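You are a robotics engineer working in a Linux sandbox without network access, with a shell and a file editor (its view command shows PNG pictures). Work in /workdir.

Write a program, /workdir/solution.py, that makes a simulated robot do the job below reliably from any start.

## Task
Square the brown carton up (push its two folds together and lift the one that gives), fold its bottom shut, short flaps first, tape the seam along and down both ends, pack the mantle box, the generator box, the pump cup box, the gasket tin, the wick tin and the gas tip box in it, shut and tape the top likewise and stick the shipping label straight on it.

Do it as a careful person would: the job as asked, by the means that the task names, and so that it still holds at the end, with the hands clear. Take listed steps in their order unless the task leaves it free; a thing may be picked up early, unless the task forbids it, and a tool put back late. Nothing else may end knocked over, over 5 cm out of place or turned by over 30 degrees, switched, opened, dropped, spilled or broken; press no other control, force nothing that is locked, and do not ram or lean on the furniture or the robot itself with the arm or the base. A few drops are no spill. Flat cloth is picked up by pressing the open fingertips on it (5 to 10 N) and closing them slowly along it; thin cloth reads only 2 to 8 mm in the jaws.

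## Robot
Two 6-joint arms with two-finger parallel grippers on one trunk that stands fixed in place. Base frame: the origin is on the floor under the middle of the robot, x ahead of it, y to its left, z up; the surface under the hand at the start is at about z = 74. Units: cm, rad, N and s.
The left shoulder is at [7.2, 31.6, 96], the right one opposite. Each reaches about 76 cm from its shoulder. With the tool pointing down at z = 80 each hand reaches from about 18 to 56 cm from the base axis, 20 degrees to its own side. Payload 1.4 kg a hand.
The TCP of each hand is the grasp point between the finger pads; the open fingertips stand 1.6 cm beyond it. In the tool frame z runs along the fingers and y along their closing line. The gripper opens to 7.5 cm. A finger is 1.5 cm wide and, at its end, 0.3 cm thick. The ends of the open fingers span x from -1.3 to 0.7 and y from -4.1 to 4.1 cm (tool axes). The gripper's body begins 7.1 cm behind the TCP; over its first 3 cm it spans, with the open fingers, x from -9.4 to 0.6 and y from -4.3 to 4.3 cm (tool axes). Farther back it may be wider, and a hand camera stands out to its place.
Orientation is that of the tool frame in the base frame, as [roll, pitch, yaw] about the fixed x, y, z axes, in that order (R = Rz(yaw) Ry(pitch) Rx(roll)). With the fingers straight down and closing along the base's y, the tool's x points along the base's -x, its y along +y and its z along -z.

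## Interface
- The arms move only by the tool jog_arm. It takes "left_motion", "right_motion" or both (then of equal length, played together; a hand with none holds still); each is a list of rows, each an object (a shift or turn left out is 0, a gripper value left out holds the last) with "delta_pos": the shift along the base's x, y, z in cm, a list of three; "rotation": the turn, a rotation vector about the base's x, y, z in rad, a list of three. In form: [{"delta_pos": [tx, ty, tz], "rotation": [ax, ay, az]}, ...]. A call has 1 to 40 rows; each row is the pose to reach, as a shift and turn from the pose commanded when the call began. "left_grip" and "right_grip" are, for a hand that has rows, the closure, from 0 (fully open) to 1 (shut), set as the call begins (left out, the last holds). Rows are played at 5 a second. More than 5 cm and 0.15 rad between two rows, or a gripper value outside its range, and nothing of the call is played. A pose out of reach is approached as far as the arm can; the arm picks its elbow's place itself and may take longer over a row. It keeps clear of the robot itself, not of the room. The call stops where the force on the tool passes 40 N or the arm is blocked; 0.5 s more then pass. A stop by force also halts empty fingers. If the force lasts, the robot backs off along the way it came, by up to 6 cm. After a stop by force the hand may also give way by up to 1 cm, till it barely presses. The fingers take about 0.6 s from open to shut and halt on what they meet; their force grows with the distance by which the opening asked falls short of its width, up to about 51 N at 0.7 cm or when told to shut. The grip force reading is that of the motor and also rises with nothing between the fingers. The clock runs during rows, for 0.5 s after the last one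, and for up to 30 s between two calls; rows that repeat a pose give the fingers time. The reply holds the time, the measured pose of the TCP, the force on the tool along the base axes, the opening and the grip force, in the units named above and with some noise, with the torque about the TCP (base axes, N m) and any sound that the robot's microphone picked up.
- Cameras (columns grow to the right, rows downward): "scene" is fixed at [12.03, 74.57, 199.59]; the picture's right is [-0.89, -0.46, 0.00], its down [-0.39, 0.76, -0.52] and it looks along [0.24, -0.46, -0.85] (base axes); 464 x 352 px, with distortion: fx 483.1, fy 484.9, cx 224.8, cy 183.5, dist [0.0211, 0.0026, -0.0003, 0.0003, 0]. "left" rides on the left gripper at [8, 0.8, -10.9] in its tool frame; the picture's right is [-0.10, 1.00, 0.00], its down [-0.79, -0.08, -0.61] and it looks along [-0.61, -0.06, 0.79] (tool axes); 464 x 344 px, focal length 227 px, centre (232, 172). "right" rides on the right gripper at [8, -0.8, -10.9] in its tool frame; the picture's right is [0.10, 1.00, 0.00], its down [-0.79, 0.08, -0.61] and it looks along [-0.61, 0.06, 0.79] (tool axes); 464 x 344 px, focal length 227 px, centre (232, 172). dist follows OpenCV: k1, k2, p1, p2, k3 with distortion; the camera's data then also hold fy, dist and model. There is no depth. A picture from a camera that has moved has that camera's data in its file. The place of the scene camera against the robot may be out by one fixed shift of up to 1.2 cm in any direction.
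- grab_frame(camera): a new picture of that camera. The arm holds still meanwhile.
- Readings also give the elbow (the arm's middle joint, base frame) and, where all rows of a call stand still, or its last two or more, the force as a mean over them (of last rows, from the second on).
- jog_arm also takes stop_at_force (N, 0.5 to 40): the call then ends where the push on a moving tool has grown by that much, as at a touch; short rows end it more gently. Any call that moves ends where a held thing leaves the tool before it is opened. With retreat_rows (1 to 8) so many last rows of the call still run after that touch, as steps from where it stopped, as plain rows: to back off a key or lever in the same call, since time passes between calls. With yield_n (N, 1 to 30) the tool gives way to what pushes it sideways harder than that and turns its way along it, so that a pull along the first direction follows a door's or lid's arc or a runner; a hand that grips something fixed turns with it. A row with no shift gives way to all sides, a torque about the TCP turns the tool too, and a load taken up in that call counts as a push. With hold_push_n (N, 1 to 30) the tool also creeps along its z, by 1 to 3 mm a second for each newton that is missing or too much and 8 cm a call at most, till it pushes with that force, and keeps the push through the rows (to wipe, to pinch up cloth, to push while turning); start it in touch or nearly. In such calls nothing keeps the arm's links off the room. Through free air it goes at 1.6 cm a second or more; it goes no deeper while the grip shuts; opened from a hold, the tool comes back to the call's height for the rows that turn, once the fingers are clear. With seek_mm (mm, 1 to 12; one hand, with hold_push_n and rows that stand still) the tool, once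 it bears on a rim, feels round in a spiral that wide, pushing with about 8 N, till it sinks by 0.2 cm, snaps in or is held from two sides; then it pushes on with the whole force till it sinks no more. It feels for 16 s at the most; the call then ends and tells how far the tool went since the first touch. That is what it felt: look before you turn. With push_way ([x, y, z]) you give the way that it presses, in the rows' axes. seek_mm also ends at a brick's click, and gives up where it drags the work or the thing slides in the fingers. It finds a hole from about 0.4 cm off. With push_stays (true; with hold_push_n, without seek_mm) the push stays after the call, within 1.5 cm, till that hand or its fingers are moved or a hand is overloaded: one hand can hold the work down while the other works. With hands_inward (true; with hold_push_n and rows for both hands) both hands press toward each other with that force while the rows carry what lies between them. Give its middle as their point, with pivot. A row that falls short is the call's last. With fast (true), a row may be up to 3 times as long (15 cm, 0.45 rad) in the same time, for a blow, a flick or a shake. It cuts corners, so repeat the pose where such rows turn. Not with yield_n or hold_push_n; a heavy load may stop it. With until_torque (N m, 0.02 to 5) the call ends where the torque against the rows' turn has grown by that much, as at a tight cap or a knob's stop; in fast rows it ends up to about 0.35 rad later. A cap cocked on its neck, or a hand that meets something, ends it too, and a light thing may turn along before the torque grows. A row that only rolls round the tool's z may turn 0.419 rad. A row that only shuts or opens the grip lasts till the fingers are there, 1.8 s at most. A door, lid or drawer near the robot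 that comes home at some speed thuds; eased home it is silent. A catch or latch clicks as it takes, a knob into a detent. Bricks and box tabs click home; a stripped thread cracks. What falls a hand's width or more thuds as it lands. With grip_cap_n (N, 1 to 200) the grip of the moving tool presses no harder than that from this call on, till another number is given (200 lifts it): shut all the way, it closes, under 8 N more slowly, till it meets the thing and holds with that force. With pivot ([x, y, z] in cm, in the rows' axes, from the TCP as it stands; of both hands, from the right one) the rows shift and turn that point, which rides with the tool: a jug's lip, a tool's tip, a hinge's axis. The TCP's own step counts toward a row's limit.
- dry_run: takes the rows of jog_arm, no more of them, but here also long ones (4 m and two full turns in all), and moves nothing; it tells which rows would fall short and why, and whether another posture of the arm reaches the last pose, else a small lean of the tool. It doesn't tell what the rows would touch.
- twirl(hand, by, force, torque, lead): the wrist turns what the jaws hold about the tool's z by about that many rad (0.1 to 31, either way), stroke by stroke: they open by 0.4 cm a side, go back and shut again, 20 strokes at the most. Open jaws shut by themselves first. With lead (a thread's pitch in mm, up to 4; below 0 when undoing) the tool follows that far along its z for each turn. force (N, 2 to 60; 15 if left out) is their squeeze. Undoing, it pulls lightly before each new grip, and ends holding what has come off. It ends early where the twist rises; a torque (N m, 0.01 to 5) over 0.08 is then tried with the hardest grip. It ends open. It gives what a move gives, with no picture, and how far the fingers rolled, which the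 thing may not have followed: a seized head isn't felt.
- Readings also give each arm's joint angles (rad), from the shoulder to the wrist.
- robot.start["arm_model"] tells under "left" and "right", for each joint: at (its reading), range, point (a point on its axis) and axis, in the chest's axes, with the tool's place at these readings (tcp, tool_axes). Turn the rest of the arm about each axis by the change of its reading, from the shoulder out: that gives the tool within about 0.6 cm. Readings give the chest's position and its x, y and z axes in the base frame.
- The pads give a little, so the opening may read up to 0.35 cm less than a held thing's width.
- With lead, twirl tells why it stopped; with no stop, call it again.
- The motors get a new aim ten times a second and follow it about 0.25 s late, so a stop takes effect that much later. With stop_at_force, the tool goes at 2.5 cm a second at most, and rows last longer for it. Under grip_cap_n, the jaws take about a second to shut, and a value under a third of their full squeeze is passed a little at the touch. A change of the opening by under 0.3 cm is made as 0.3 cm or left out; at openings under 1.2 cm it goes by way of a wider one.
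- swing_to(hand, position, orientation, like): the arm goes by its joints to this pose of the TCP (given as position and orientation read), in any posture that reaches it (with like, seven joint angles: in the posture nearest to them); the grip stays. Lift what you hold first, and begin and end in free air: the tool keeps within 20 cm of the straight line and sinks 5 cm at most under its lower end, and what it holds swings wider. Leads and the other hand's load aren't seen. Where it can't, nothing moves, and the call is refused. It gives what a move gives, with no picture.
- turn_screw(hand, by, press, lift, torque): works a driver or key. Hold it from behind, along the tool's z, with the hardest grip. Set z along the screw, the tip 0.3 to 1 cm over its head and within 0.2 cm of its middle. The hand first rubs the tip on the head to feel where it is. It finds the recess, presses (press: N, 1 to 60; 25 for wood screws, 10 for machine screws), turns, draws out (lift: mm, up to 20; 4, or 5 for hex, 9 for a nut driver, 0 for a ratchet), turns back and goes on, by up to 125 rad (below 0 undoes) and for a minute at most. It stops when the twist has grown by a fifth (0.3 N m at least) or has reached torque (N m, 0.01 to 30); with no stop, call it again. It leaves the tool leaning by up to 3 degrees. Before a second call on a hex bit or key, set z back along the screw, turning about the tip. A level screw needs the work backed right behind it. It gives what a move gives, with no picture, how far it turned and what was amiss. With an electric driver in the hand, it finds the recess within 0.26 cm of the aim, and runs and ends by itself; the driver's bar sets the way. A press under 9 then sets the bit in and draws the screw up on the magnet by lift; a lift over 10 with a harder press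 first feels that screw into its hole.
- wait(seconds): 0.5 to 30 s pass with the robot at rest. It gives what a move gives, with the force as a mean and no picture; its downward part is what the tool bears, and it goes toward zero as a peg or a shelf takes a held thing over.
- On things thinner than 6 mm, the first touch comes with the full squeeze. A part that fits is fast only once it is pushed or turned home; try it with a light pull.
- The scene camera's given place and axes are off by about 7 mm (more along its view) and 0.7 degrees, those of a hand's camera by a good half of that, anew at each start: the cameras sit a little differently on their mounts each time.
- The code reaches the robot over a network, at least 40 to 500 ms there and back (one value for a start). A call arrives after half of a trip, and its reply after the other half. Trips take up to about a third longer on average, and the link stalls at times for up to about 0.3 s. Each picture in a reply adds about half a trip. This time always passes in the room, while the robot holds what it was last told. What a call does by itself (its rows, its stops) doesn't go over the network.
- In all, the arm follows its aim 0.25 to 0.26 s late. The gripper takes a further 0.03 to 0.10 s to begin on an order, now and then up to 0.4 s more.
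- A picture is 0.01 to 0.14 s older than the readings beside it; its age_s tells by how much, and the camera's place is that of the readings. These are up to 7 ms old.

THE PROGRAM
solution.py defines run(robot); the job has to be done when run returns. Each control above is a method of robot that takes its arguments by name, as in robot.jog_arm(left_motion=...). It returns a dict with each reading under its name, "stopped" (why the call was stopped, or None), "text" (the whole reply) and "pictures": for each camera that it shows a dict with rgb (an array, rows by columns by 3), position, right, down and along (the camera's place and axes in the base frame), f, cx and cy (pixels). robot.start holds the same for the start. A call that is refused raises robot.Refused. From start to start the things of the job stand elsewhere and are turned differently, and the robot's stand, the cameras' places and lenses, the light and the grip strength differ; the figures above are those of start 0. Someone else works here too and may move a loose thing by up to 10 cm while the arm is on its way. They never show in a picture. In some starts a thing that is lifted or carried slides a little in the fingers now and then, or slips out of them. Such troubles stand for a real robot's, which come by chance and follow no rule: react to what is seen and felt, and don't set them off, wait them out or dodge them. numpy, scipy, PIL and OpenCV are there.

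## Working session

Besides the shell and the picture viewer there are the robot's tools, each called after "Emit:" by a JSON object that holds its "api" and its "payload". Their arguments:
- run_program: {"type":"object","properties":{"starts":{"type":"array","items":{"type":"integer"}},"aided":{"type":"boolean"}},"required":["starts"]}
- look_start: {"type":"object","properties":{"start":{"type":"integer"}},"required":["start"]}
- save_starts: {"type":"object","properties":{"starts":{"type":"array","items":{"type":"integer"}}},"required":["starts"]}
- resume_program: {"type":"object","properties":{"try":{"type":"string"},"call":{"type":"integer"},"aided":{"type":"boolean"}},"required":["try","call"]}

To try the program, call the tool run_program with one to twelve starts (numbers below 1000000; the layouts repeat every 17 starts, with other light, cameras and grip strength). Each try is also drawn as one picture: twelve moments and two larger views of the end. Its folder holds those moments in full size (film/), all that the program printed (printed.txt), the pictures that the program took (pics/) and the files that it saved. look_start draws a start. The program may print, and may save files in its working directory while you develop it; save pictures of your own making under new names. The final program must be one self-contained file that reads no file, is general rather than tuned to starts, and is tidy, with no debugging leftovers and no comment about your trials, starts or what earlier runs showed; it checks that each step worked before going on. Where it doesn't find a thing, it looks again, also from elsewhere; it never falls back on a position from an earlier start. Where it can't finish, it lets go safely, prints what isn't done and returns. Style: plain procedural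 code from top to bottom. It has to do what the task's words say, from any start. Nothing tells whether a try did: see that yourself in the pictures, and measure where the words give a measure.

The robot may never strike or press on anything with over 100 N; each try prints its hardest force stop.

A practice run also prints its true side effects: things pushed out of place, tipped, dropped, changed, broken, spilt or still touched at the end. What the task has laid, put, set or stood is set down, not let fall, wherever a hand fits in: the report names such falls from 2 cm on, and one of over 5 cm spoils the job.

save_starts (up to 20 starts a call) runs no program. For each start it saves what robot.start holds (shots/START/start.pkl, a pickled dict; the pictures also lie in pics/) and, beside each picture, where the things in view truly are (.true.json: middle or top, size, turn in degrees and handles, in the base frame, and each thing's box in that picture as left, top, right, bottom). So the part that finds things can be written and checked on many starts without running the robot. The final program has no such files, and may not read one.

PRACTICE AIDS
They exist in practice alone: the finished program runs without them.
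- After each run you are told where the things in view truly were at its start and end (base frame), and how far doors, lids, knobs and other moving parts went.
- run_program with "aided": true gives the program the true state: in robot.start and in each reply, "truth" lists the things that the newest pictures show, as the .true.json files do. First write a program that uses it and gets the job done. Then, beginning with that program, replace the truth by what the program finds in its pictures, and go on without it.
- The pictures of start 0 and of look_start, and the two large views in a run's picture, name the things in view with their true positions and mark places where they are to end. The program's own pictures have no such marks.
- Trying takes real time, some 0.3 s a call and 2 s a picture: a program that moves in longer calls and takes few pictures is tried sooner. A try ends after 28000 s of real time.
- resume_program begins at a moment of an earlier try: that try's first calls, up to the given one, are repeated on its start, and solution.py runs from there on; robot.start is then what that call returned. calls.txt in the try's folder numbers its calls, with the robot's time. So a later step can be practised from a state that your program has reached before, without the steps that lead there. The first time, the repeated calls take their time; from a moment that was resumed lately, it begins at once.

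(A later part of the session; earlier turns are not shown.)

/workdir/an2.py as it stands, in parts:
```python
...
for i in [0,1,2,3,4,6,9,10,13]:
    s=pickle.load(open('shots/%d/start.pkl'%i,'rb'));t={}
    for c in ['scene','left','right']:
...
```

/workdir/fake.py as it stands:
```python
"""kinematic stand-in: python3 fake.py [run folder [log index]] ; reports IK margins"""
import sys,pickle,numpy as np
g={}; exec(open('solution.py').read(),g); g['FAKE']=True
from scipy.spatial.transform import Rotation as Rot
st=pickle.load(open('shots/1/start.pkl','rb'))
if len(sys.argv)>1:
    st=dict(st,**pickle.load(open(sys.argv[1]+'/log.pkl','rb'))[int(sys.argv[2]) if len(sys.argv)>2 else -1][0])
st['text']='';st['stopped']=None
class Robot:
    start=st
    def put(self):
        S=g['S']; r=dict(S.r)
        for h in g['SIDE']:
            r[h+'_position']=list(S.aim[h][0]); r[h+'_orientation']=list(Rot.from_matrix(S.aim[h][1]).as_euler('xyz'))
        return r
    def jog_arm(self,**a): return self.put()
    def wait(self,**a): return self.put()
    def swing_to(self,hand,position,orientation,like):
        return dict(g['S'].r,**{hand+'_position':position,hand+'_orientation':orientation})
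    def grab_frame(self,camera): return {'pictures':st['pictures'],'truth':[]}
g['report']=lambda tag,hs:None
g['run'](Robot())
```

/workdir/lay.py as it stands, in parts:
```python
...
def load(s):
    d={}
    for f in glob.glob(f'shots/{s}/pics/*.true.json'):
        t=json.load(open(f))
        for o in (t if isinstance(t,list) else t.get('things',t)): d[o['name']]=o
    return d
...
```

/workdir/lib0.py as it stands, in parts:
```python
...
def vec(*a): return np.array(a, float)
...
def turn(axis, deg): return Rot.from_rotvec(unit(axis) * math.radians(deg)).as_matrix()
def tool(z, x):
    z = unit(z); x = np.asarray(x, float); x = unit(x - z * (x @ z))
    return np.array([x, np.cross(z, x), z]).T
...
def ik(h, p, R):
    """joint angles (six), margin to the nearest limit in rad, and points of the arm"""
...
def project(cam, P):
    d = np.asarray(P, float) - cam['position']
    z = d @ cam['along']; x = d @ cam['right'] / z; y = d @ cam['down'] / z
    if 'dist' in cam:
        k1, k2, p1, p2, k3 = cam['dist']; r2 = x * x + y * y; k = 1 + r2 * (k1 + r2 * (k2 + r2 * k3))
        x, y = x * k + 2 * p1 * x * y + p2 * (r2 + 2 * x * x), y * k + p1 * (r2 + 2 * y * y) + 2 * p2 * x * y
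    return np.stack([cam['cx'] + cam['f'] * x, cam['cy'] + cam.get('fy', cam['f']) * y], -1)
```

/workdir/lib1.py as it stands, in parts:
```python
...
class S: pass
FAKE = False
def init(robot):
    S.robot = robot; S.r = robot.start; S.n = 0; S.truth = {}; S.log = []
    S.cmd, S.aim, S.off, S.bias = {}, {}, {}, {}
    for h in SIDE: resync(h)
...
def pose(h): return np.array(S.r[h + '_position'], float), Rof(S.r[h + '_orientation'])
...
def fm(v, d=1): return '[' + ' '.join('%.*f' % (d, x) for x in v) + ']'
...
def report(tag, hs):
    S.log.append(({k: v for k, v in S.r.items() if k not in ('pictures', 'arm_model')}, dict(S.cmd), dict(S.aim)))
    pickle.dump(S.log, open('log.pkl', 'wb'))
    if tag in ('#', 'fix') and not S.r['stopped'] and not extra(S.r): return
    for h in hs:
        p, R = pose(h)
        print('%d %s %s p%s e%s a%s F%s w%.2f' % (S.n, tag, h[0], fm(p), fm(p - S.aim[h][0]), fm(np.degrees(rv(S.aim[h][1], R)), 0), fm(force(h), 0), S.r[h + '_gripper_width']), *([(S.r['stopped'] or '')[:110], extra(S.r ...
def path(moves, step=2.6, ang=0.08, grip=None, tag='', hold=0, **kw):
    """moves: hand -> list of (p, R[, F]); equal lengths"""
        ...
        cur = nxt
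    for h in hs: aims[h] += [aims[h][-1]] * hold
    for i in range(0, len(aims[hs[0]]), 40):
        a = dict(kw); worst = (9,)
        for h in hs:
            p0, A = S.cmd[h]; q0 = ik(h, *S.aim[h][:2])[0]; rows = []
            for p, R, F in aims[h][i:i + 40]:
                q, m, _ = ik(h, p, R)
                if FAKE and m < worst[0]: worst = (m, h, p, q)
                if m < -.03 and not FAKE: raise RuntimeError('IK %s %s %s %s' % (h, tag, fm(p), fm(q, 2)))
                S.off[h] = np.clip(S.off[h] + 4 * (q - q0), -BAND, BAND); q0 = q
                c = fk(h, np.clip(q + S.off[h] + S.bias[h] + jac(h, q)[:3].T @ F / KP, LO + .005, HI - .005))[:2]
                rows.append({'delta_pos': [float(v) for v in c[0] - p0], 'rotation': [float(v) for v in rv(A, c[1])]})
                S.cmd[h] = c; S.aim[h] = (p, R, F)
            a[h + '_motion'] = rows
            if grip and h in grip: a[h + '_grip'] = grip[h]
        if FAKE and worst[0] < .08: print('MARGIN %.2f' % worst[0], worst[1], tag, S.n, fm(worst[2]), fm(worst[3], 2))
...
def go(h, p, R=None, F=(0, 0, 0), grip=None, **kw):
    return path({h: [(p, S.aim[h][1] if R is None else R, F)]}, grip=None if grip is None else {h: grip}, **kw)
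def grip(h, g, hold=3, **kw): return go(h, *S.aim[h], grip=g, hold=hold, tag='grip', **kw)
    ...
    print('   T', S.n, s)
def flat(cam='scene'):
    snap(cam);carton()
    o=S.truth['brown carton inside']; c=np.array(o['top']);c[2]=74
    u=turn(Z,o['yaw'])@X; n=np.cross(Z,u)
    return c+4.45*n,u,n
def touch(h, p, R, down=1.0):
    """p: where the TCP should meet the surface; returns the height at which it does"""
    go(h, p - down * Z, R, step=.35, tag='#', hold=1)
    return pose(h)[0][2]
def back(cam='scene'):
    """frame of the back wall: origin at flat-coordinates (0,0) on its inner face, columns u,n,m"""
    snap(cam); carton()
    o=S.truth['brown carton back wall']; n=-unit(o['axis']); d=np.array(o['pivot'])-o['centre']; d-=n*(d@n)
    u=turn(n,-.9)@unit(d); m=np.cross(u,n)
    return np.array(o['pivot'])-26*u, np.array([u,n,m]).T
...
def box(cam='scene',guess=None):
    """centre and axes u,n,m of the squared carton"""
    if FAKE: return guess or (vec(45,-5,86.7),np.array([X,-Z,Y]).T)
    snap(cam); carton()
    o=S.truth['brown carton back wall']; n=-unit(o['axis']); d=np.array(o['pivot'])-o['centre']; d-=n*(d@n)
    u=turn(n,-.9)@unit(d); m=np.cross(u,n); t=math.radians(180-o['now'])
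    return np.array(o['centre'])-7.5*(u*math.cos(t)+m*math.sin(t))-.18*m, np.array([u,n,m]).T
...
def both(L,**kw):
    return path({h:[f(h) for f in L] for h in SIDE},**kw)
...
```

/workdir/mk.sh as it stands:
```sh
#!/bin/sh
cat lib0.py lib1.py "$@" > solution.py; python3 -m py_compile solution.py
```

View /workdir/v/m.png

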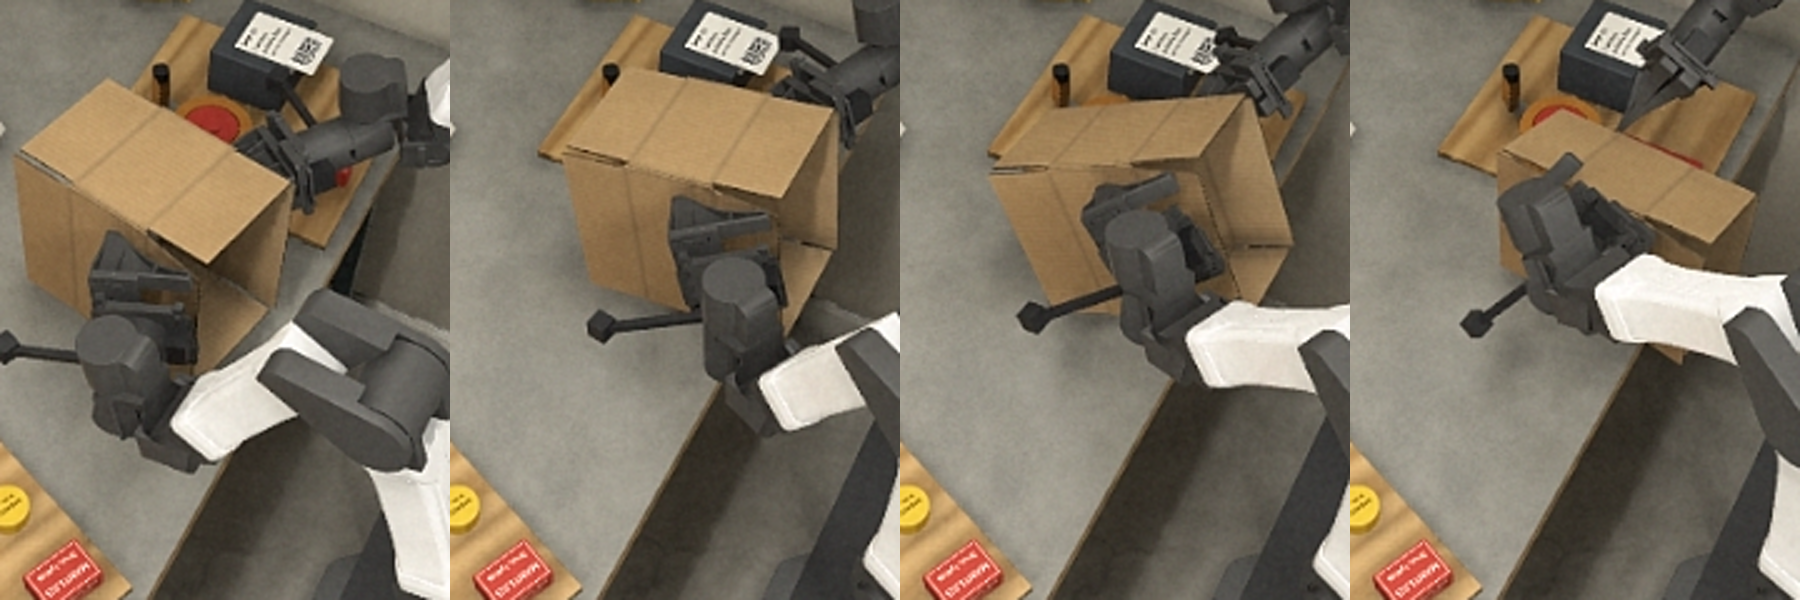

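```bash
cd /workdir
cat > e10.py <<'E'
def grip_flap(c,u,n):
    P=tool(-Z+.5*n+.75*u,-n)
    def ap(z): return c+10*u+2*n+Z*z-1.5*P[:,2]
    R=flapframe(u,n,27)
    def at(nn,z,w=7.5,R=R): return c+14.5*u+nn*n+Z*z-1.6*R[:,2]+(w/2+.3)*R[:,1]*np.sign(R[2,1])-.5*R[:,0]
    path({'left':[(ap(14)-10*u,P),(ap(3.5),P)],'right':[(at(-12,12)+6*u,R),(at(-14,3),R)]},tag='#',grip={'left':1,'right':0})
    path({'left':[(ap(1),P),(ap(1),P,-12*Z)]},step=.4,tag='press')
    zr=touch('right',at(-14,0),R)-at(0,0)[2]
    path({'right':[(at(-14,zr),R),(at(-11,zr),R)]},step=.4,tag='#')
    n0=(pose('right')[0]-at(0,0))@n
    go('right',at(n0+.1,zr+1.4),R,1*n+1*Z,step=.4,tag='#')
    go('right',at(n0+3,zr+.9),R,4*n+1*Z,step=.4,tag='#')
    n1=(pose('right')[0]-at(0,0))@n
    print('zr %.1f n0 %.1f n1 %.1f'%(zr,n0,n1))
    go('right',at(n1,zr+.7),R,step=.4,tag='#')
    go('left',ap(10)-12*u,P,step=2,tag='#')
    R2=flapframe(u,n,18)
    go('right',at(n1+.8,zr+6,.4,R2),R2,step=1,grip=1,hold=4)
def flapframe(u,n,b,ps=-20):
    b,ps=np.radians([b,ps]); d=n*np.cos(b)-Z*np.sin(b)
    return tool(d*np.cos(ps)+u*np.sin(ps),u)
def square(c,u,n,top=120):
    def at(h,t,lift=0):
        t=math.radians(t); a=u*math.cos(t)+Z*math.sin(t); out=np.cross(a,n)
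        fold=c-11*u+.35*Z+7.5*(1-math.cos(t))*u
        if h=='right': return fold+15*a+10*u-10.4*n+1.2*Z,flapframe(u,n,10)
        R=tool(-Z+.45*n+(.8+.5*(1-math.cos(t)))*u,-u-n)
        return fold+3.5*a+.6*out-1.5*R[:,2]+lift*Z,R
    p,R=at('left',35,8)
    path({'right':[at('right',35)],'left':[(p-2.5*u,R)]},tag='#',step=1.5); back()
    go('left',*at('left',35),step=.8); back()
    for t in (60,90,top):
        both([lambda h:at(h,t-15),lambda h:at(h,t)],step=.8,tag='#'); back()
    both([lambda h:at(h,105),lambda h:at(h,90)],step=.8,tag='#'); back()
    p,R=at('left',90)
    path({'left':[(p-4*u+3*Z,R),(vec(35,35,100),R)]},tag='#'); back()
def stand(W,u,n):
    p,R=S.aim['right'][:2]
    B=np.array([u,n,Z]).T; Rg=B.T@flapframe(u,n,0)
    def at(pitch,yaw): return turn(Z,-yaw)@turn(Y,pitch)@np.array([-Y,X,Z]).T@Rg
    end=vec(W[0]+.5,W[1]-8.6,97)
    path({'right':[(p+8*Z,at(20,0)),(vec(38,(p[1]+end[1])/2,102),at(60,0)),(end+vec(-4,0,4),at(75,45)),(end+2*Z,at(80,90))]},step=1.5,ang=.07,tag='hang');print(*box())
    go('right',end,step=.5,hold=2);print(*box())
    grip('right',.6);go('right',end+vec(-3,-2,6),at(70,60),tag='#');print(*box())
def run(robot):
    init(robot)
    c,u,n=flat()
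    grip_flap(c,u,n)
    o,B=back();print(fm(B.T@(pose('right')[0]-o)))
    square(c,u,n)
    stand((45,-6),u,n)
E
python3 - <<'E'
s=open('/workdir/lib1.py').read()
s=s.replace("def flat(cam='scene'):\n","def flat(cam='scene'):\n    if FAKE: return vec(51.5,FAKEY+7.5,74),-Y,X\n").replace("FAKE = False","FAKE = False; FAKEY = 2.6")
s=s.replace("columns u,n,m\"\"\"\n","columns u,n,m\"\"\"\n    if FAKE: return np.zeros(3),np.eye(3)\n")
open('/workdir/lib1.py','w').write(s)
s=open('/workdir/fake.py').read()
s=s.replace("g['FAKE']=True","g['FAKE']=True; import os; g['FAKEY']=float(os.environ.get('FY',2.6))")
open('/workdir/fake.py','w').write(s)
E
./mk.sh e10.py; python3 fake.py | grep -i margin; echo; FY=-13 python3 fake.py | grep -i margin
```

```text
MARGIN 0.03 right # 9 [41.1 -2.5 84.2] [0.96 0.84 2.43 -1.50 2.17 -1.40]
MARGIN 0.07 right # 11 [41.1 -2.3 84.8] [0.96 0.81 2.43 -1.47 2.17 -1.40]
MARGIN -0.00 left # 15 [35.0 35.0 100.0] [-0.54 0.28 1.59 1.54 0.66 -1.22]

MARGIN -0.09 right # 0 [37.8 -20.1 81.4] [0.47 0.67 2.97 -1.63 1.64 -1.36]
MARGIN -0.34 right # 2 [37.8 -20.1 77.4] [0.47 0.99 2.89 -1.88 1.64 -1.36]
MARGIN -0.34 right # 3 [37.8 -20.1 77.4] [0.47 0.99 2.89 -1.88 1.64 -1.36]
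MARGIN -0.15 right # 4 [40.9 -20.1 77.7] [0.40 0.89 2.81 -1.69 1.58 -1.39]
MARGIN -0.08 right # 5 [41.3 -20.1 78.7] [0.40 0.81 2.81 -1.62 1.58 -1.39]
MARGIN 0.01 right # 6 [43.8 -20.1 78.1] [0.35 0.82 2.72 -1.53 1.54 -1.41]
MARGIN -0.32 right  8 [42.9 -20.1 80.0] [0.39 0.96 2.77 -1.86 1.59 -1.45]
MARGIN -0.50 right # 9 [41.1 -18.1 84.2] [0.51 0.93 2.84 -2.03 1.73 -1.48]
MARGIN -0.46 right # 11 [41.1 -17.9 84.8] [0.53 0.88 2.85 -1.99 1.74 -1.48]
MARGIN -0.13 right # 12 [41.1 -15.1 89.0] [0.63 0.55 2.85 -1.66 1.84 -1.46]
MARGIN 0.04 right # 13 [41.1 -8.3 88.5] [0.84 0.59 2.66 -1.50 2.05 -1.43]
MARGIN 0.05 right # 14 [41.1 -8.9 89.0] [0.82 0.56 2.68 -1.49 2.03 -1.43]
MARGIN -0.00 left # 15 [35.0 35.0 100.0] [-0.54 0.28 1.59 1.54 0.66 -1.22]
```

```bash
cd /workdir; cat lay.py | head -40; python3 - <<'E'
import json,glob,numpy as np
for s in range(17):
    T={}
    for f in glob.glob('/workdir/shots/%d/pics/*.true.json'%s):
        d=json.load(open(f))
        for o in (d if isinstance(d,list) else d['things']): T[o['name']]=o
    c=T['brown carton'];l=T.get('shipping label');g=T.get('red tape gun')
    its=[T[k]['centre'][:2] for k in T if k.endswith((' box',' tin')) and 'goal' not in k]
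    print(s,'cart',c['centre'][:2],c['yaw'],'label',l and (l['centre'][:2],l['yaw']),'gun',g and (g['centre'][:2],g['yaw']),'items',len(its),np.min(its,0),np.max(its,0))
E
```

```text
import json,glob,numpy as np,cv2,math
def load(s):
    d={}
    for f in glob.glob(f'shots/{s}/pics/*.true.json'):
        t=json.load(open(f))
        for o in (t if isinstance(t,list) else t.get('things',t)): d[o['name']]=o
    return d
if __name__=='__main__':
  tiles=[]
  for s in range(17):
    d=load(s); im=np.full((215,390,3),255,np.uint8); k=2.7
    P=lambda p:(int(195-p[1]*k),int(215-(p[0]-5)*k))
    def rect(c,sz,yaw,col):
        a=math.radians(yaw);u=np.array([math.cos(a),math.sin(a)]);n=np.array([-u[1],u[0]])
        cv2.polylines(im,[np.array([P(np.array(c[:2])+i*u*sz[0]/2+j*n*sz[1]/2) for i,j in [(-1,-1),(1,-1),(1,1),(-1,1)]])],True,col,1)
    for x in range(10,90,10): cv2.line(im,P((x,-72)),P((x,72)),(230,230,230))
    for y in range(-70,80,10): cv2.line(im,P((5,y)),P((85,y)),(230,230,230) if y else (180,180,180))
    for n,o in d.items():
        if 'size' in o and 'centre' in o and 'carton' not in n: rect(o['centre'],o['size'],o['yaw'],(0,0,200) if 'gun' in n else (120,60,0))
    o=d.get('brown carton inside')
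    if o:
        a=math.radians(o['yaw']);u=np.array([math.cos(a),math.sin(a)]);n=np.array([-u[1],u[0]]);c=np.array(o['top'][:2])+4.45*n
        rect(c+7.5*u,(37,25),o['yaw'],(0,140,200))
    if 'shipping label' in d:
        l=np.array(d['shipping label']['centre'][:2]); rect(l+[.6,8.4],(30,35),-90,(0,150,0))
        if 'red tape gun' not in d: rect(l+[-.5,15.5],(30.7,12.5),0,(150,150,255))
    for y in (30,-30): cv2.circle(im,P((6,y)),int(44*k),(200,200,200))
    cv2.putText(im,str(s),(3,15),0,.6,(0,0,0),2); tiles.append(im)
    print(s,sorted(set(n for n in d if 'carton' not in n))) if s==0 else 0
  tiles.append(tiles[0]*0)
  cv2.imwrite('v/lay.png',np.vstack([np.hstack(tiles[i:i+3]) for i in range(0,18,3)]))
0 cart [40.6, 9.5] -90.0 label ([48.1, -40.1], -91.0) gun None items 6 [46.  28.7] [57.6 50.8]
1 cart [51.4, 10.1] -88.0 label ([54.4, -39.9], -89.0) gun ([53.5, -24.4], 1.0) items 6 [43.4 32.1] [67.6 49.1]
2 cart [47.0, -0.2] -90.0 label ([51.0, -51.5], -90.0) gun None items 6 [46.6 23.1] [60.3 46.3]Traceback (most recent call last):
  File "<stdin>", line 7, in <module>
KeyError: 'brown carton'
```

View /workdir/v/lay.png

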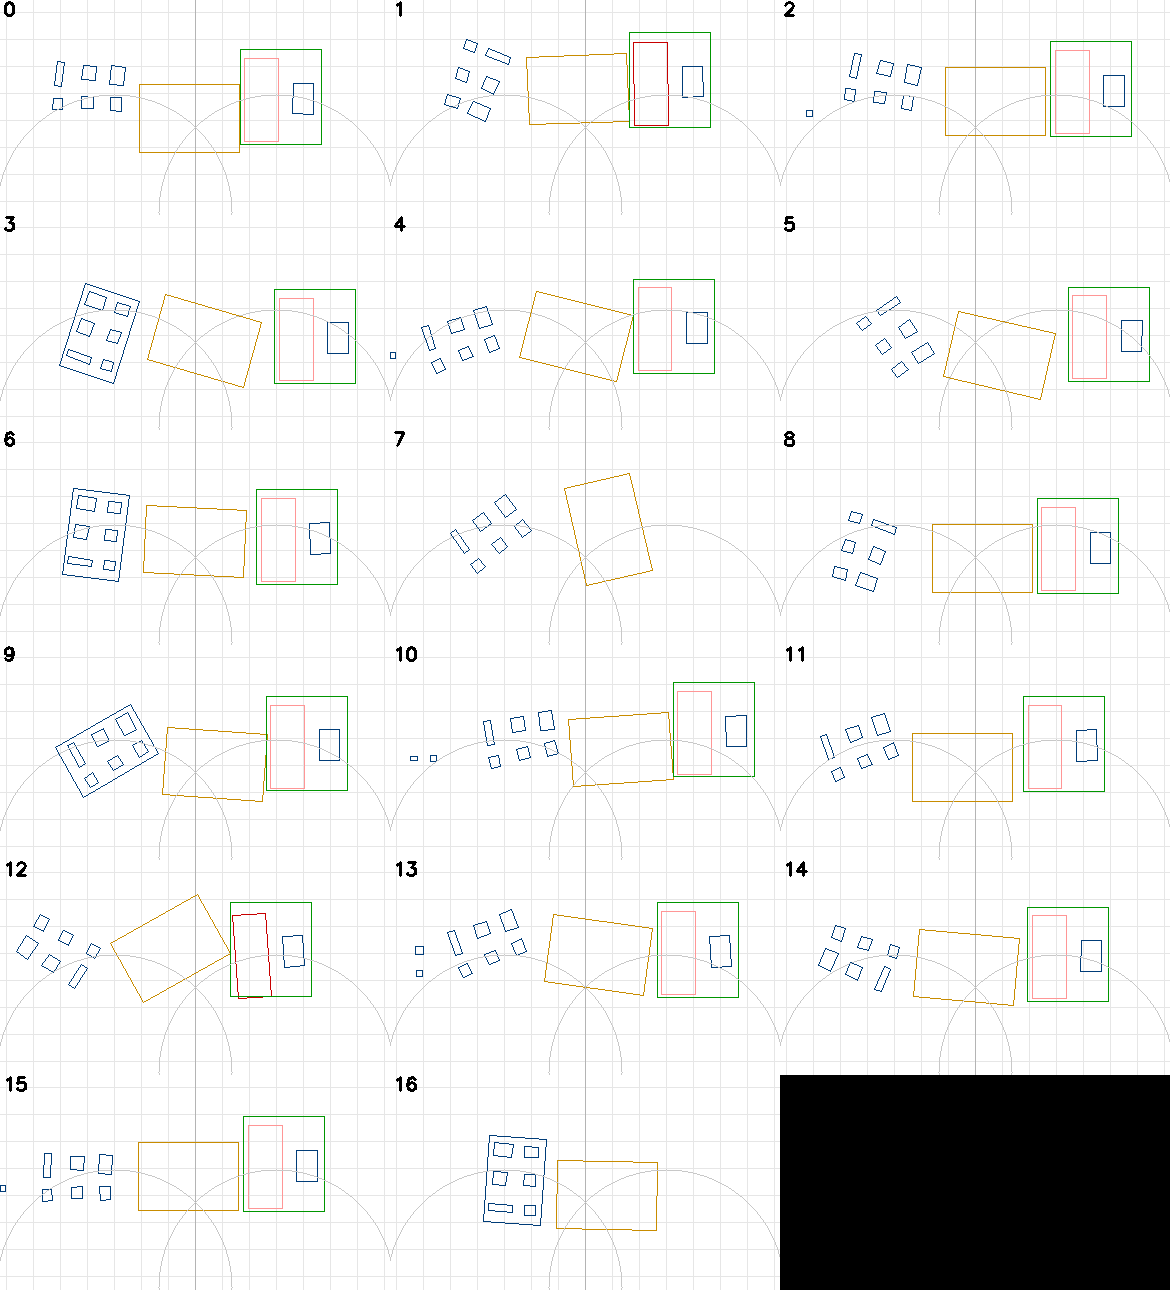

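```bash
cd /workdir; python3 - <<'E'
s=open('/workdir/e10.py').read()
a=s.index('def square'); b=s.index('def stand')
s=s[:a]+'''def square(c,u,n,top=120,pit=12):
    T=turn(-u,pit); far=c+12.7*n; N,M=T@n,T@Z
    def at(h,t,lift=0):
        t=math.radians(t); a=u*math.cos(t)+M*math.sin(t); out=np.cross(a,N)
        fold=far-12.7*N-11*u+.35*M+7.5*(1-math.cos(t))*u
        if h=='right': return fold+15*a+10*u-10.4*N+1.2*M,flapframe(u,n,10+pit)
        R=tool(-Z+.45*n+(.8+.5*(1-math.cos(t)))*u,-u-n)
        return fold+3.5*a+.6*out-1.5*R[:,2]+lift*Z,R
    p,R=at('left',35,8)
    path({'right':[at('right',35)],'left':[(p-2.5*u,R)]},tag='#',step=1.5); back()
    go('left',*at('left',35),step=.8); back()
    for t in (60,90,top):
        both([lambda h:at(h,t-15),lambda h:at(h,t)],step=.8,tag='#'); back()
    both([lambda h:at(h,105),lambda h:at(h,90)],step=.8,tag='#'); back()
    p,R=at('left',90)
    path({'left':[(p-4*u+3*Z,R),(vec(38,35,95),R)]},tag='#'); back()
'''+s[b:]
s=s.replace("(p+8*Z,at(20,0))","(p+5*Z,at(30,0))")
open('/workdir/e10.py','w').write(s)
E
./mk.sh e10.py; python3 fake.py | grep -i margin; echo; FY=-13 python3 fake.py | grep -i margin
```

```text
MARGIN -0.09 right # 0 [37.8 -20.1 81.4] [0.47 0.67 2.97 -1.63 1.64 -1.36]
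MARGIN -0.34 right # 2 [37.8 -20.1 77.4] [0.47 0.99 2.89 -1.88 1.64 -1.36]
MARGIN -0.34 right # 3 [37.8 -20.1 77.4] [0.47 0.99 2.89 -1.88 1.64 -1.36]
MARGIN -0.15 right # 4 [40.9 -20.1 77.7] [0.40 0.89 2.81 -1.69 1.58 -1.39]
MARGIN -0.08 right # 5 [41.3 -20.1 78.7] [0.40 0.81 2.81 -1.62 1.58 -1.39]
MARGIN 0.01 right # 6 [43.8 -20.1 78.1] [0.35 0.82 2.72 -1.53 1.54 -1.41]
MARGIN -0.32 right  8 [42.9 -20.1 80.0] [0.39 0.96 2.77 -1.86 1.59 -1.45]
MARGIN -0.26 right # 9 [42.9 -19.9 80.9] [0.39 0.89 2.78 -1.80 1.60 -1.45]
```

Emit:
{"api": "run_program", "payload": {"starts": [1], "aided": true}}

```text
start 1: the program ran to its end; ended at 60 s after 32 calls; force stops 0; side effects: none; picture: runs/049_start1/film.png
truly, at the start (base frame, cm): brown carton middle [51.4, 10.1, 74.2], turned -88.0 degrees; mantle box middle [43.4, 39.2, 76.7], turned 67.0 degrees; brown carton inside top [46.9, 9.9, 81.8], turned -88.0 degrees; generator box middle [63.7, 32.1, 76.4], turned 68.0 degrees; pump cup box middle [47.1, 49.1, 76.6], turned 72.0 degrees; gasket tin middle [53.0, 35.1, 76.4], turned 67.0 degrees; wick tin middle [56.9, 45.4, 76.8], turned 72.0 degrees; gas tip box middle [67.6, 42.4, 76.5], turned 72.0 degrees; shipping label middle [54.4, -39.9, 82.7], turned -89.0 degrees; brown carton back bottom flap middle [43.0, -5.2, 75.1], turned to 0.0 degrees (shut 90.0, open 0.0); brown carton front bottom flap middle [42.5, 9.8, 74.2], turned to 0.0 degrees (shut 90.0, open 0.0); brown carton left bottom flap middle [42.8, 13.3, 74.8], turned to 0.0 degrees (shut 90.0, open 0.0); brown carton back wall middle [51.9, -4.9, 75.1], turned to 178.0 degrees (shut 90.0, open 0.0); brown carton left wall middle [51.3, 13.6, 74.8], turned to 2.0 degrees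 (shut 90.0, open 0.0); brown carton back top flap middle [60.7, -4.7, 75.1], turned to 0.0 degrees (shut 90.0, open 0.0); red tape gun middle [53.5, -24.4, 78.1], turned 1.0 degrees
truly, at the end (base frame, cm): mantle box middle [43.4, 39.2, 76.7], turned 67.0 degrees; brown carton inside top [42.2, 11.5, 81.8], turned -69.0 degrees; generator box middle [63.7, 32.1, 76.4], turned 68.0 degrees; pump cup box middle [47.1, 49.1, 76.6], turned 72.0 degrees; gasket tin middle [53.0, 35.1, 76.4], turned 67.0 degrees; wick tin middle [56.9, 45.4, 76.8], turned 72.0 degrees; gas tip box middle [67.6, 42.4, 76.5], turned 72.0 degrees; shipping label middle [54.4, -39.9, 82.7], turned -89.0 degrees; order board middle [55.4, 40.0, 74.6], turned 69.0 degrees; red tape gun middle [53.5, -24.4, 78.1], turned 1.0 degrees; brown carton left wall middle [45.1, 16.4, 74.8], turned to 2.0 degrees (shut 90.0, open 0.0); brown carton left top flap middle [53.1, 19.4, 74.8], turned to 0.0 degrees (shut 90.0, open 0.0); brown carton back bottom flap middle [43.4, -4.1, 75.1], turned to 0.5 degrees (shut 90.0, open 0.0); brown carton left bottom flap middle [37.2, 13.4, 74.8], turned to 0.0 degrees (shut 90.0, open 0.0); brown carton back wall middle [51.7, -0.9, 75.1], turned to 178.0 degrees (shut 90.0, open 0.0); brown carton front top flap middle [54.7, 16.2, 74.2], turned to 0.1 degrees (shut 90.0, open 0.0)
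truly, parts that move: brown carton back bottom flap turns from 90 (shut) to 0 (open) degrees: 0 at the start, 0 to 0.5 on the way, 0.5 at the end; brown carton front bottom flap turns from 90 (shut) to 0 (open) degrees: 0 at the start, 0 to 0 on the way, 0 at the end; brown carton left bottom flap turns from 90 (shut) to 0 (open) degrees: 0 at the start, 0 to 0 on the way, 0 at the end; brown carton back wall turns from 90 (shut) to 0 (open) degrees: 178 at the start, 178 to 178 on the way, 178 at the end; brown carton left wall turns from 90 (shut) to 0 (open) degrees: 2 at the start, 2 to 2 on the way, 2 at the end; brown carton back top flap turns from 90 (shut) to 0 (open) degrees: 0 at the start, 0 to 0 on the way, 0 at the end; brown carton front top flap turns from 90 (shut) to 0 (open) degrees: 0 at the start, 0 to 0.1 on the way, 0.1 at the end; brown carton left top flap turns from 90 (shut) to 0 (open) degrees: 0 at the start, 0 to 0 on the way, 0 at the end
   T 1 bw=178 lw=2 | carton [51.4 10.1 74.2] y-88 t0 | gun [53.5 -24.4 78.1] y1 t0
3 press l p[52.7 1.2 75.5] e[-0.4 0.3 -0.6] a[1 1 0] F[-5 2 14] w0.00  
4 # r p[38.0 -5.0 78.4] e[-0.2 -0.0 1.0] a[-0 0 0] F[-2 -2 4] w7.50  right hand out of reach, approached as far as the arm can: row 10 (row 10: the arm would meet the robot's body; short by 0.5 cm and 0.0 rad)
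5 # r p[38.0 -5.0 78.4] e[-3.2 -0.1 0.0] a[-0 0 0] F[0 -2 5] w7.50  right hand out of reach, approached as far as the arm can: row 1 (row 1: the arm would meet the robot's body; short by 0.4 cm and 0.017 rad)
zr 0.0 n0 -14.2 n1 -9.8
10  r p[41.4 -4.8 80.7] e[0.0 0.1 -0.3] a[0 0 0] F[1 1 2] w0.00  
   T 11 bw=178 lw=2 | carton [46.4 13.1 74.2] y-69 t0
[15.0 -11.0 5.8]
   T 13 bw=178 lw=2
14  l p[51.2 18.1 80.4] e[-0.2 -0.0 -0.1] a[-0 0 -0] F[0 -0 2] w0.00  
   T 15 lw=2 bw=178 | carton [46.4 13.1 74.2] y-69 t0
   T 17 lw=2 bw=178
   T 19 lw=2 bw=178
   T 21 lw=2 bw=178 | carton [46.4 13.1 74.2] y-69 t0
   T 23 lw=2 bw=178
   T 25 bw=178 lw=2
26 hang r p[45.6 -14.3 98.8] e[0.1 0.2 -0.2] a[-0 -0 -1] F[-7 -4 -5] w0.00  
   T 27 bw=178 lw=2 | gun [53.5 -24.4 78.1] y1 t0
[49.08  6.13 74.68] [[ 0.35  0.94  0.  ]
 [-0.94  0.35 -0.  ]
 [-0.   -0.    1.  ]]
28  r p[45.6 -14.5 96.7] e[0.1 0.1 -0.3] a[-0 -0 -1] F[5 3 2] w0.00  
   T 29 bw=178 lw=2 | gun [53.5 -24.4 78.1] y1 t0
[49.08  6.13 74.68] [[ 0.35  0.94  0.  ]
 [-0.94  0.35 -0.  ]
 [-0.   -0.    1.  ]]
30 grip r p[45.6 -14.5 96.7] e[0.1 0.1 -0.3] a[-1 -0 -1] F[0 -1 1] w3.00  
   T 32 lw=2 bw=178 | gun [53.5 -24.4 78.1] y1 t0
[49.08  6.13 74.68] [[ 0.35  0.94  0.  ]
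 [-0.94  0.35 -0.  ]
 [-0.   -0.    1.  ]]
```

```bash
cd /workdir; cat warp.py | head -30; python3 - <<'E'
import pickle,numpy as np,cv2
exec(open('lib0.py').read())
T=[]
for s in range(17):
    c=pickle.load(open('shots/%d/start.pkl'%s,'rb'))['pictures']['scene']
    c={k:(np.array(v) if isinstance(v,list) else v) for k,v in c.items()}
    k=3.2; xs=np.arange(92,15,-1/k); ys=np.arange(55,-60,-1/k)
    P=np.stack(np.broadcast_arrays(xs[:,None],ys[None,:],74.),-1)
    uv=project(c,P).astype(np.float32)
    im=cv2.remap(c['rgb'][:,:,::-1].copy(),uv[...,0],uv[...,1],cv2.INTER_LINEAR)
    for x in (35,70): cv2.line(im,(0,int((92-x)*k)),(999,int((92-x)*k)),(0,255,255),1)
    cv2.line(im,(int(55*k),0),(int(55*k),999),(0,255,255),1)
    cv2.putText(im,str(s),(3,18),0,.7,(0,0,255),2); T.append(im)
T+=[T[0]*0]*3
cv2.imwrite('v/m.png',np.vstack([np.hstack(T[i:i+4]) for i in range(0,20,4)]))
E
```

```text
import sys,json,cv2,numpy as np
exec(open('lib0.py').read())
def cam(f):
    j=json.load(open(f[:-4]+'.json'))
    c={k:(np.array(v) if isinstance(v,list) else v) for k,v in j.items()}
    c['rgb']=cv2.imread(f); return c
def top(c,z,x0,x1,y0,y1,k=16):
    xs,ys=np.meshgrid(np.arange(x0,x1,1/k),np.arange(y1,y0,-1/k))
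    uv=project(c,np.stack([xs,ys,np.full_like(xs,z)],-1)).astype('float32')
    im=cv2.remap(c['rgb'],uv[...,0],uv[...,1],cv2.INTER_CUBIC)
    for x in range(x0,x1,2): cv2.line(im,((x-x0)*k,0),((x-x0)*k,6),(0,255,0)); cv2.putText(im,str(x),((x-x0)*k,18),0,.35,(0,255,0))
    for y in range(y1,y0,-2): cv2.line(im,(0,(y1-y)*k),(6,(y1-y)*k),(0,255,0)); cv2.putText(im,str(y),(8,(y1-y)*k+4),0,.35,(0,255,0))
    return im
```

View /workdir/v/m.png

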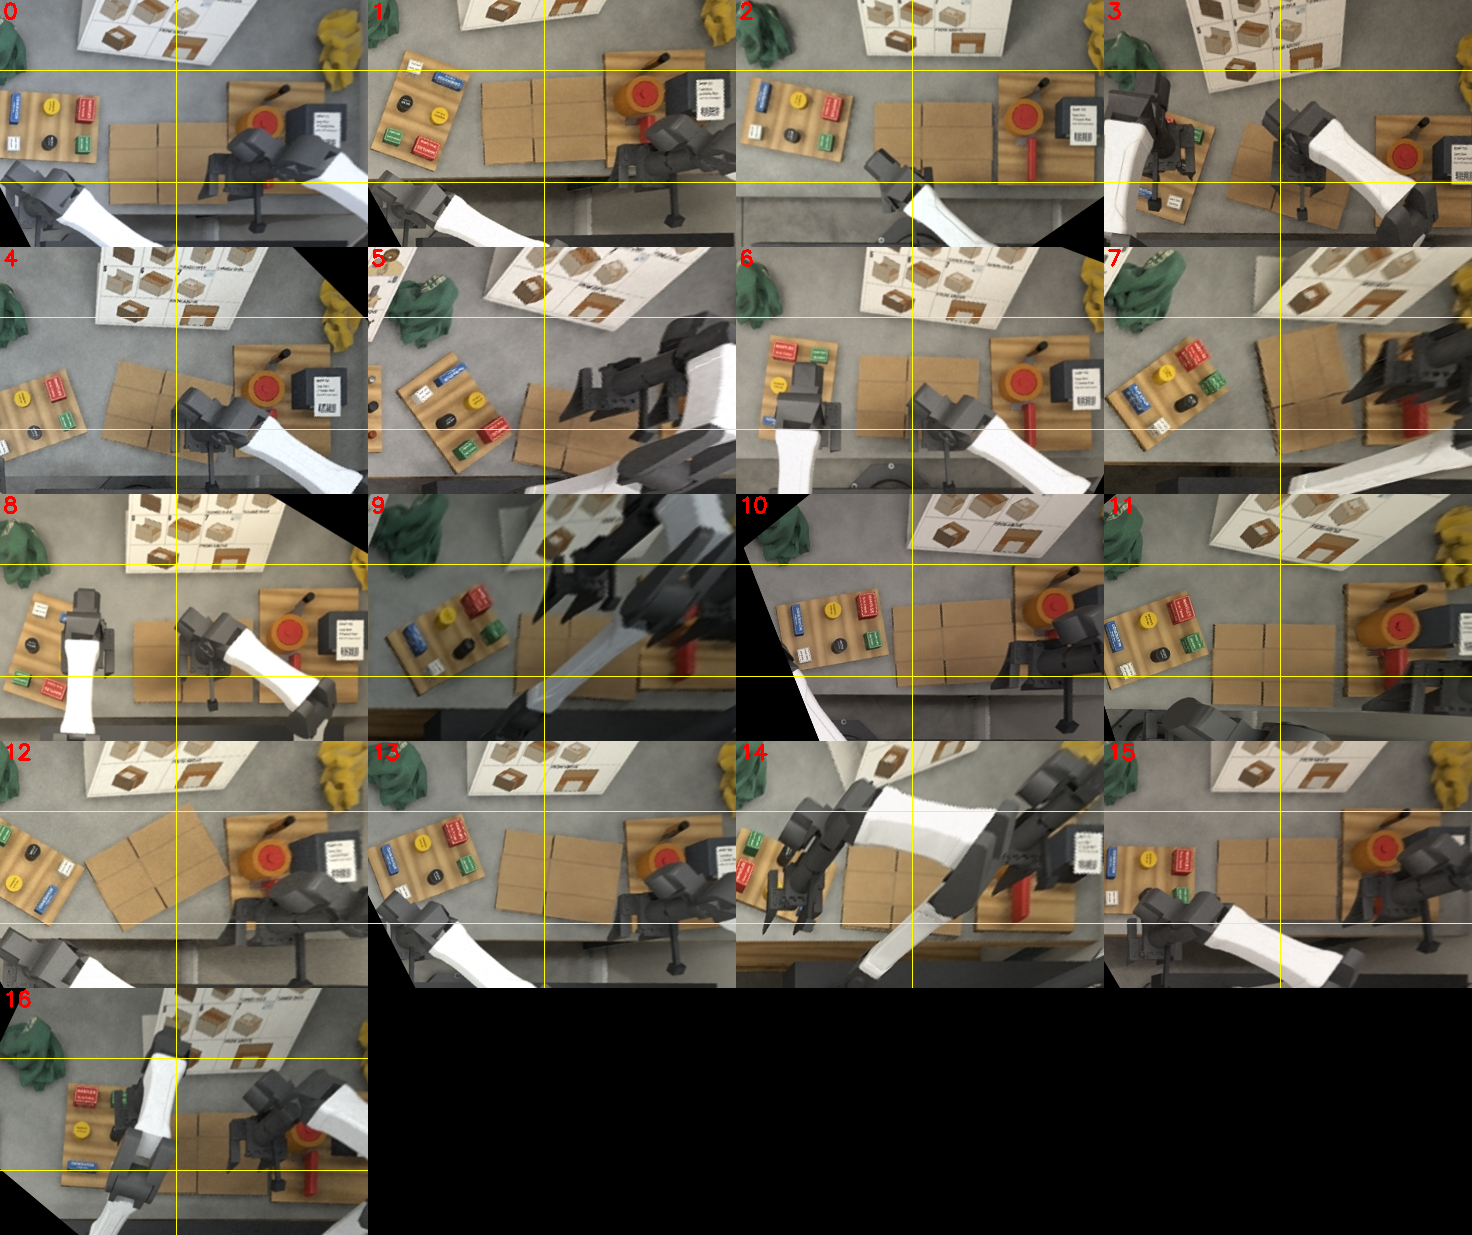

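```bash
cd /workdir
python3 - <<'E'
exec(open('lib0.py').read())
u,n=-Y,X
def ff(b,ps):
    b,ps=np.radians([b,ps]); d=n*np.cos(b)-Z*np.sin(b)
    return tool(d*np.cos(ps)+u*np.sin(ps),u)
for cx,yc in [(50,-8),(50,-4),(50,3),(50,9),(56,-13),(52,-13)]:
    c=vec(cx,yc+7.5,74); out=[]
    for b in (27,31,35):
        for ps in (0,12):
            R=ff(b,ps); p=c+13.5*u-13.8*n-1.6*R[:,2]+4.05*R[:,1]*np.sign(R[2,1])
            q,m,pts=ik('right',p,R); w=pts[3]
            out.append('%d/%d: %.2f %.1f'%(b,ps,m,w[0]-24+(w[2]-84)*1.5))
    print(cx,yc,' | '.join(out))
E
```

```text
50 -8 27/0: 0.42 0.6 | 27/12: 0.55 0.9 | 31/0: 0.44 3.0 | 31/12: 0.61 3.1 | 35/0: 0.47 5.3 | 35/12: 0.67 5.2
50 -4 27/0: 0.56 0.6 | 27/12: 0.51 0.9 | 31/0: 0.59 3.0 | 31/12: 0.58 3.1 | 35/0: 0.62 5.3 | 35/12: 0.64 5.2
50 3 27/0: 0.62 0.6 | 27/12: 0.47 0.9 | 31/0: 0.68 3.0 | 31/12: 0.54 3.1 | 35/0: 0.74 5.3 | 35/12: 0.60 5.2
50 9 27/0: 0.57 0.6 | 27/12: 0.45 0.9 | 31/0: 0.64 3.0 | 31/12: 0.52 3.1 | 35/0: 0.70 5.3 | 35/12: 0.58 5.2
56 -13 27/0: 0.29 6.6 | 27/12: 0.57 6.9 | 31/0: 0.46 9.0 | 31/12: 0.62 9.1 | 35/0: 0.50 11.3 | 35/12: 0.66 11.2
52 -13 27/0: 0.21 2.6 | 27/12: 0.48 2.9 | 31/0: 0.34 5.0 | 31/12: 0.51 5.1 | 35/0: 0.37 7.3 | 35/12: 0.54 7.2
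```

```bash
cd /workdir; python3 - <<'E'
s=open('/workdir/lib1.py').read()
s=s.replace("vec(51.5,FAKEY+7.5,74)","vec(50 if FAKEY>-10 else 54,FAKEY+7.5,74)")
s=s.replace("if FAKE and m < worst[0]: worst = (m, h, p, q)","if FAKE: m = min(m, (_[3][0] - 24 + (_[3][2] - 84) * 1.5) / 10 + .05) if _[3][2] < 90 else m\n                if FAKE and m < worst[0]: worst = (m, h, p, q)")
open('/workdir/lib1.py','w').write(s)
E
cat > e10.py <<'E'
PS=-12
def flapframe(u,n,b):
    b,ps=np.radians([b,PS]); d=n*np.cos(b)-Z*np.sin(b)
    return tool(d*np.cos(ps)+u*np.sin(ps),u)
def grip_flap(c,u,n):
    P=tool(-Z+.5*n+.75*u,-n)
    def ap(z): return c+9*u+1.5*n+Z*z-1.5*P[:,2]
    R=flapframe(u,n,30)
    def at(nn,z,w=7.5,R=R): return c+14*u+nn*n+Z*z-1.6*R[:,2]+(w/2+.3)*R[:,1]*np.sign(R[2,1])-.5*R[:,0]
    path({'left':[(ap(14)-10*u,P),(ap(3.5),P)],'right':[(at(-12,12)+6*u,R),(at(-14,3),R)]},tag='#',grip={'left':1,'right':0})
    path({'left':[(ap(.5),P),(ap(.5),P,-12*Z)]},step=.4,tag='#')
    zr=touch('right',at(-14,0),R)-at(0,0)[2]
    path({'right':[(at(-14,zr),R),(at(-11,zr),R)]},step=.4,tag='#')
    n0=(pose('right')[0]-at(0,0))@n
    go('right',at(n0+.1,zr+1.4),R,1*n+1*Z,step=.4,tag='#')
    go('right',at(n0+3,zr+.9),R,4*n+1*Z,step=.4,tag='#')
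    n1=(pose('right')[0]-at(0,0))@n
    print('zr %.1f n0 %.1f n1 %.1f'%(zr,n0,n1))
    go('right',at(n1,zr+.7),R,step=.4,tag='#')
    path({'left':[(ap(.5),P),(ap(4),P),(ap(10)-12*u,P)]},step=2,tag='#')
    R2=flapframe(u,n,27)
    go('right',at(n1+1.2,zr+7.5,.4,R2),R2,step=1,grip=1,hold=4)
def square(c,u,n,top=120):
    far=c+12.7*n
    def at(h,t,lift=0):
        pit=np.interp(t,[35,90],[15,5]); T=turn(-u,pit); N,M=T@n,T@Z
        t=math.radians(t); a=u*math.cos(t)+M*math.sin(t); out=np.cross(a,N)
        fold=far-12.7*N-11*u+.35*M+6*(1-math.cos(t))*u
        if h=='right': return fold+15*a+9.5*u-10.4*N+1.2*M,flapframe(u,n,10+pit)
        R=tool(-Z+.45*n+(.8+.5*(1-math.cos(t)))*u,-u-n)
        return fold+3.5*a+.6*out-1.5*R[:,2]+lift*Z,R
    p,R=at('left',35,9)
    path({'right':[at('right',35)],'left':[(p-2.5*u,R)]},tag='#',step=1.5); back()
    go('left',*at('left',35),step=.8); back()
    for t in (60,90,top):
        both([lambda h:at(h,t-15),lambda h:at(h,t)],step=.8,tag='#'); back()
    both([lambda h:at(h,105),lambda h:at(h,90)],step=.8,tag='#'); back()
    p,R=at('left',90)
    path({'left':[(p-4*u+3*Z,R),(vec(38,35,95),R)]},tag='#'); back()
def stand(W,u,n):
    p,R=S.aim['right'][:2]
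    B=np.array([u,n,Z]).T; Rg=B.T@flapframe(u,n,0)
    def at(pitch,yaw): return turn(Z,-yaw)@turn(Y,pitch)@np.array([-Y,X,Z]).T@Rg
    end=vec(W[0]+1.5,W[1]-8.6,97)
    path({'right':[(p+5*Z,at(30,0)),(vec(38,(p[1]+end[1])/2,102),at(60,0)),(end+vec(-5,0,4),at(75,45)),(end+vec(-2,0,2),at(80,90))]},step=1.5,ang=.07,tag='hang');print(*box())
    go('right',end,step=.5,hold=2);print(*box())
    grip('right',.6);go('right',end+vec(-4,-2,6),at(70,70),tag='#');print(*box())
def run(robot):
    init(robot)
    c,u,n=flat()
    grip_flap(c,u,n)
    o,B=back();print(fm(B.T@(pose('right')[0]-o)))
    if S.r['right_gripper_width']<.15 and not FAKE: return
    square(c,u,n)
    stand((45,-6),u,n)
E
./mk.sh e10.py; for y in 9 3 -8 -13; do echo $y; FY=$y python3 fake.py | grep -i margin; done
```

```text
9
MARGIN 0.07 right hang 16 [44.5 -14.6 99.0] [0.44 0.66 0.90 1.47 1.82 0.40]
MARGIN 0.08 right  17 [44.8 -14.6 98.7] [0.43 0.67 0.89 1.46 1.81 0.40]
MARGIN 0.08 right # 19 [42.5 -16.6 103.0] [0.50 0.51 1.01 1.46 1.94 0.08]
3
MARGIN 0.07 right hang 16 [44.5 -14.6 99.0] [0.44 0.66 0.90 1.47 1.82 0.40]
MARGIN 0.08 right  17 [44.8 -14.6 98.7] [0.43 0.67 0.89 1.46 1.81 0.40]
MARGIN 0.08 right # 19 [42.5 -16.6 103.0] [0.50 0.51 1.01 1.46 1.94 0.08]
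-8
MARGIN 0.07 right hang 16 [44.5 -14.6 99.0] [0.44 0.66 0.90 1.47 1.82 0.40]
MARGIN 0.08 right  17 [44.8 -14.6 98.7] [0.43 0.67 0.89 1.46 1.81 0.40]
MARGIN 0.08 right # 19 [42.5 -16.6 103.0] [0.50 0.51 1.01 1.46 1.94 0.08]
-13
MARGIN 0.08 right # 2 [40.6 -19.3 77.3] [0.53 0.79 2.76 -1.46 1.82 -1.31]
MARGIN 0.08 right # 3 [40.6 -19.3 77.3] [0.53 0.79 2.76 -1.46 1.82 -1.31]
MARGIN 0.08 left # 7 [54.9 -13.7 79.1] [0.62 1.35 0.59 0.50 1.33 0.84]
MARGIN 0.07 right hang 16 [44.5 -14.6 99.0] [0.44 0.66 0.90 1.47 1.82 0.40]
MARGIN 0.08 right  17 [44.8 -14.6 98.7] [0.43 0.67 0.89 1.46 1.81 0.40]
MARGIN 0.08 right # 19 [42.5 -16.6 103.0] [0.50 0.51 1.01 1.46 1.94 0.08]
```

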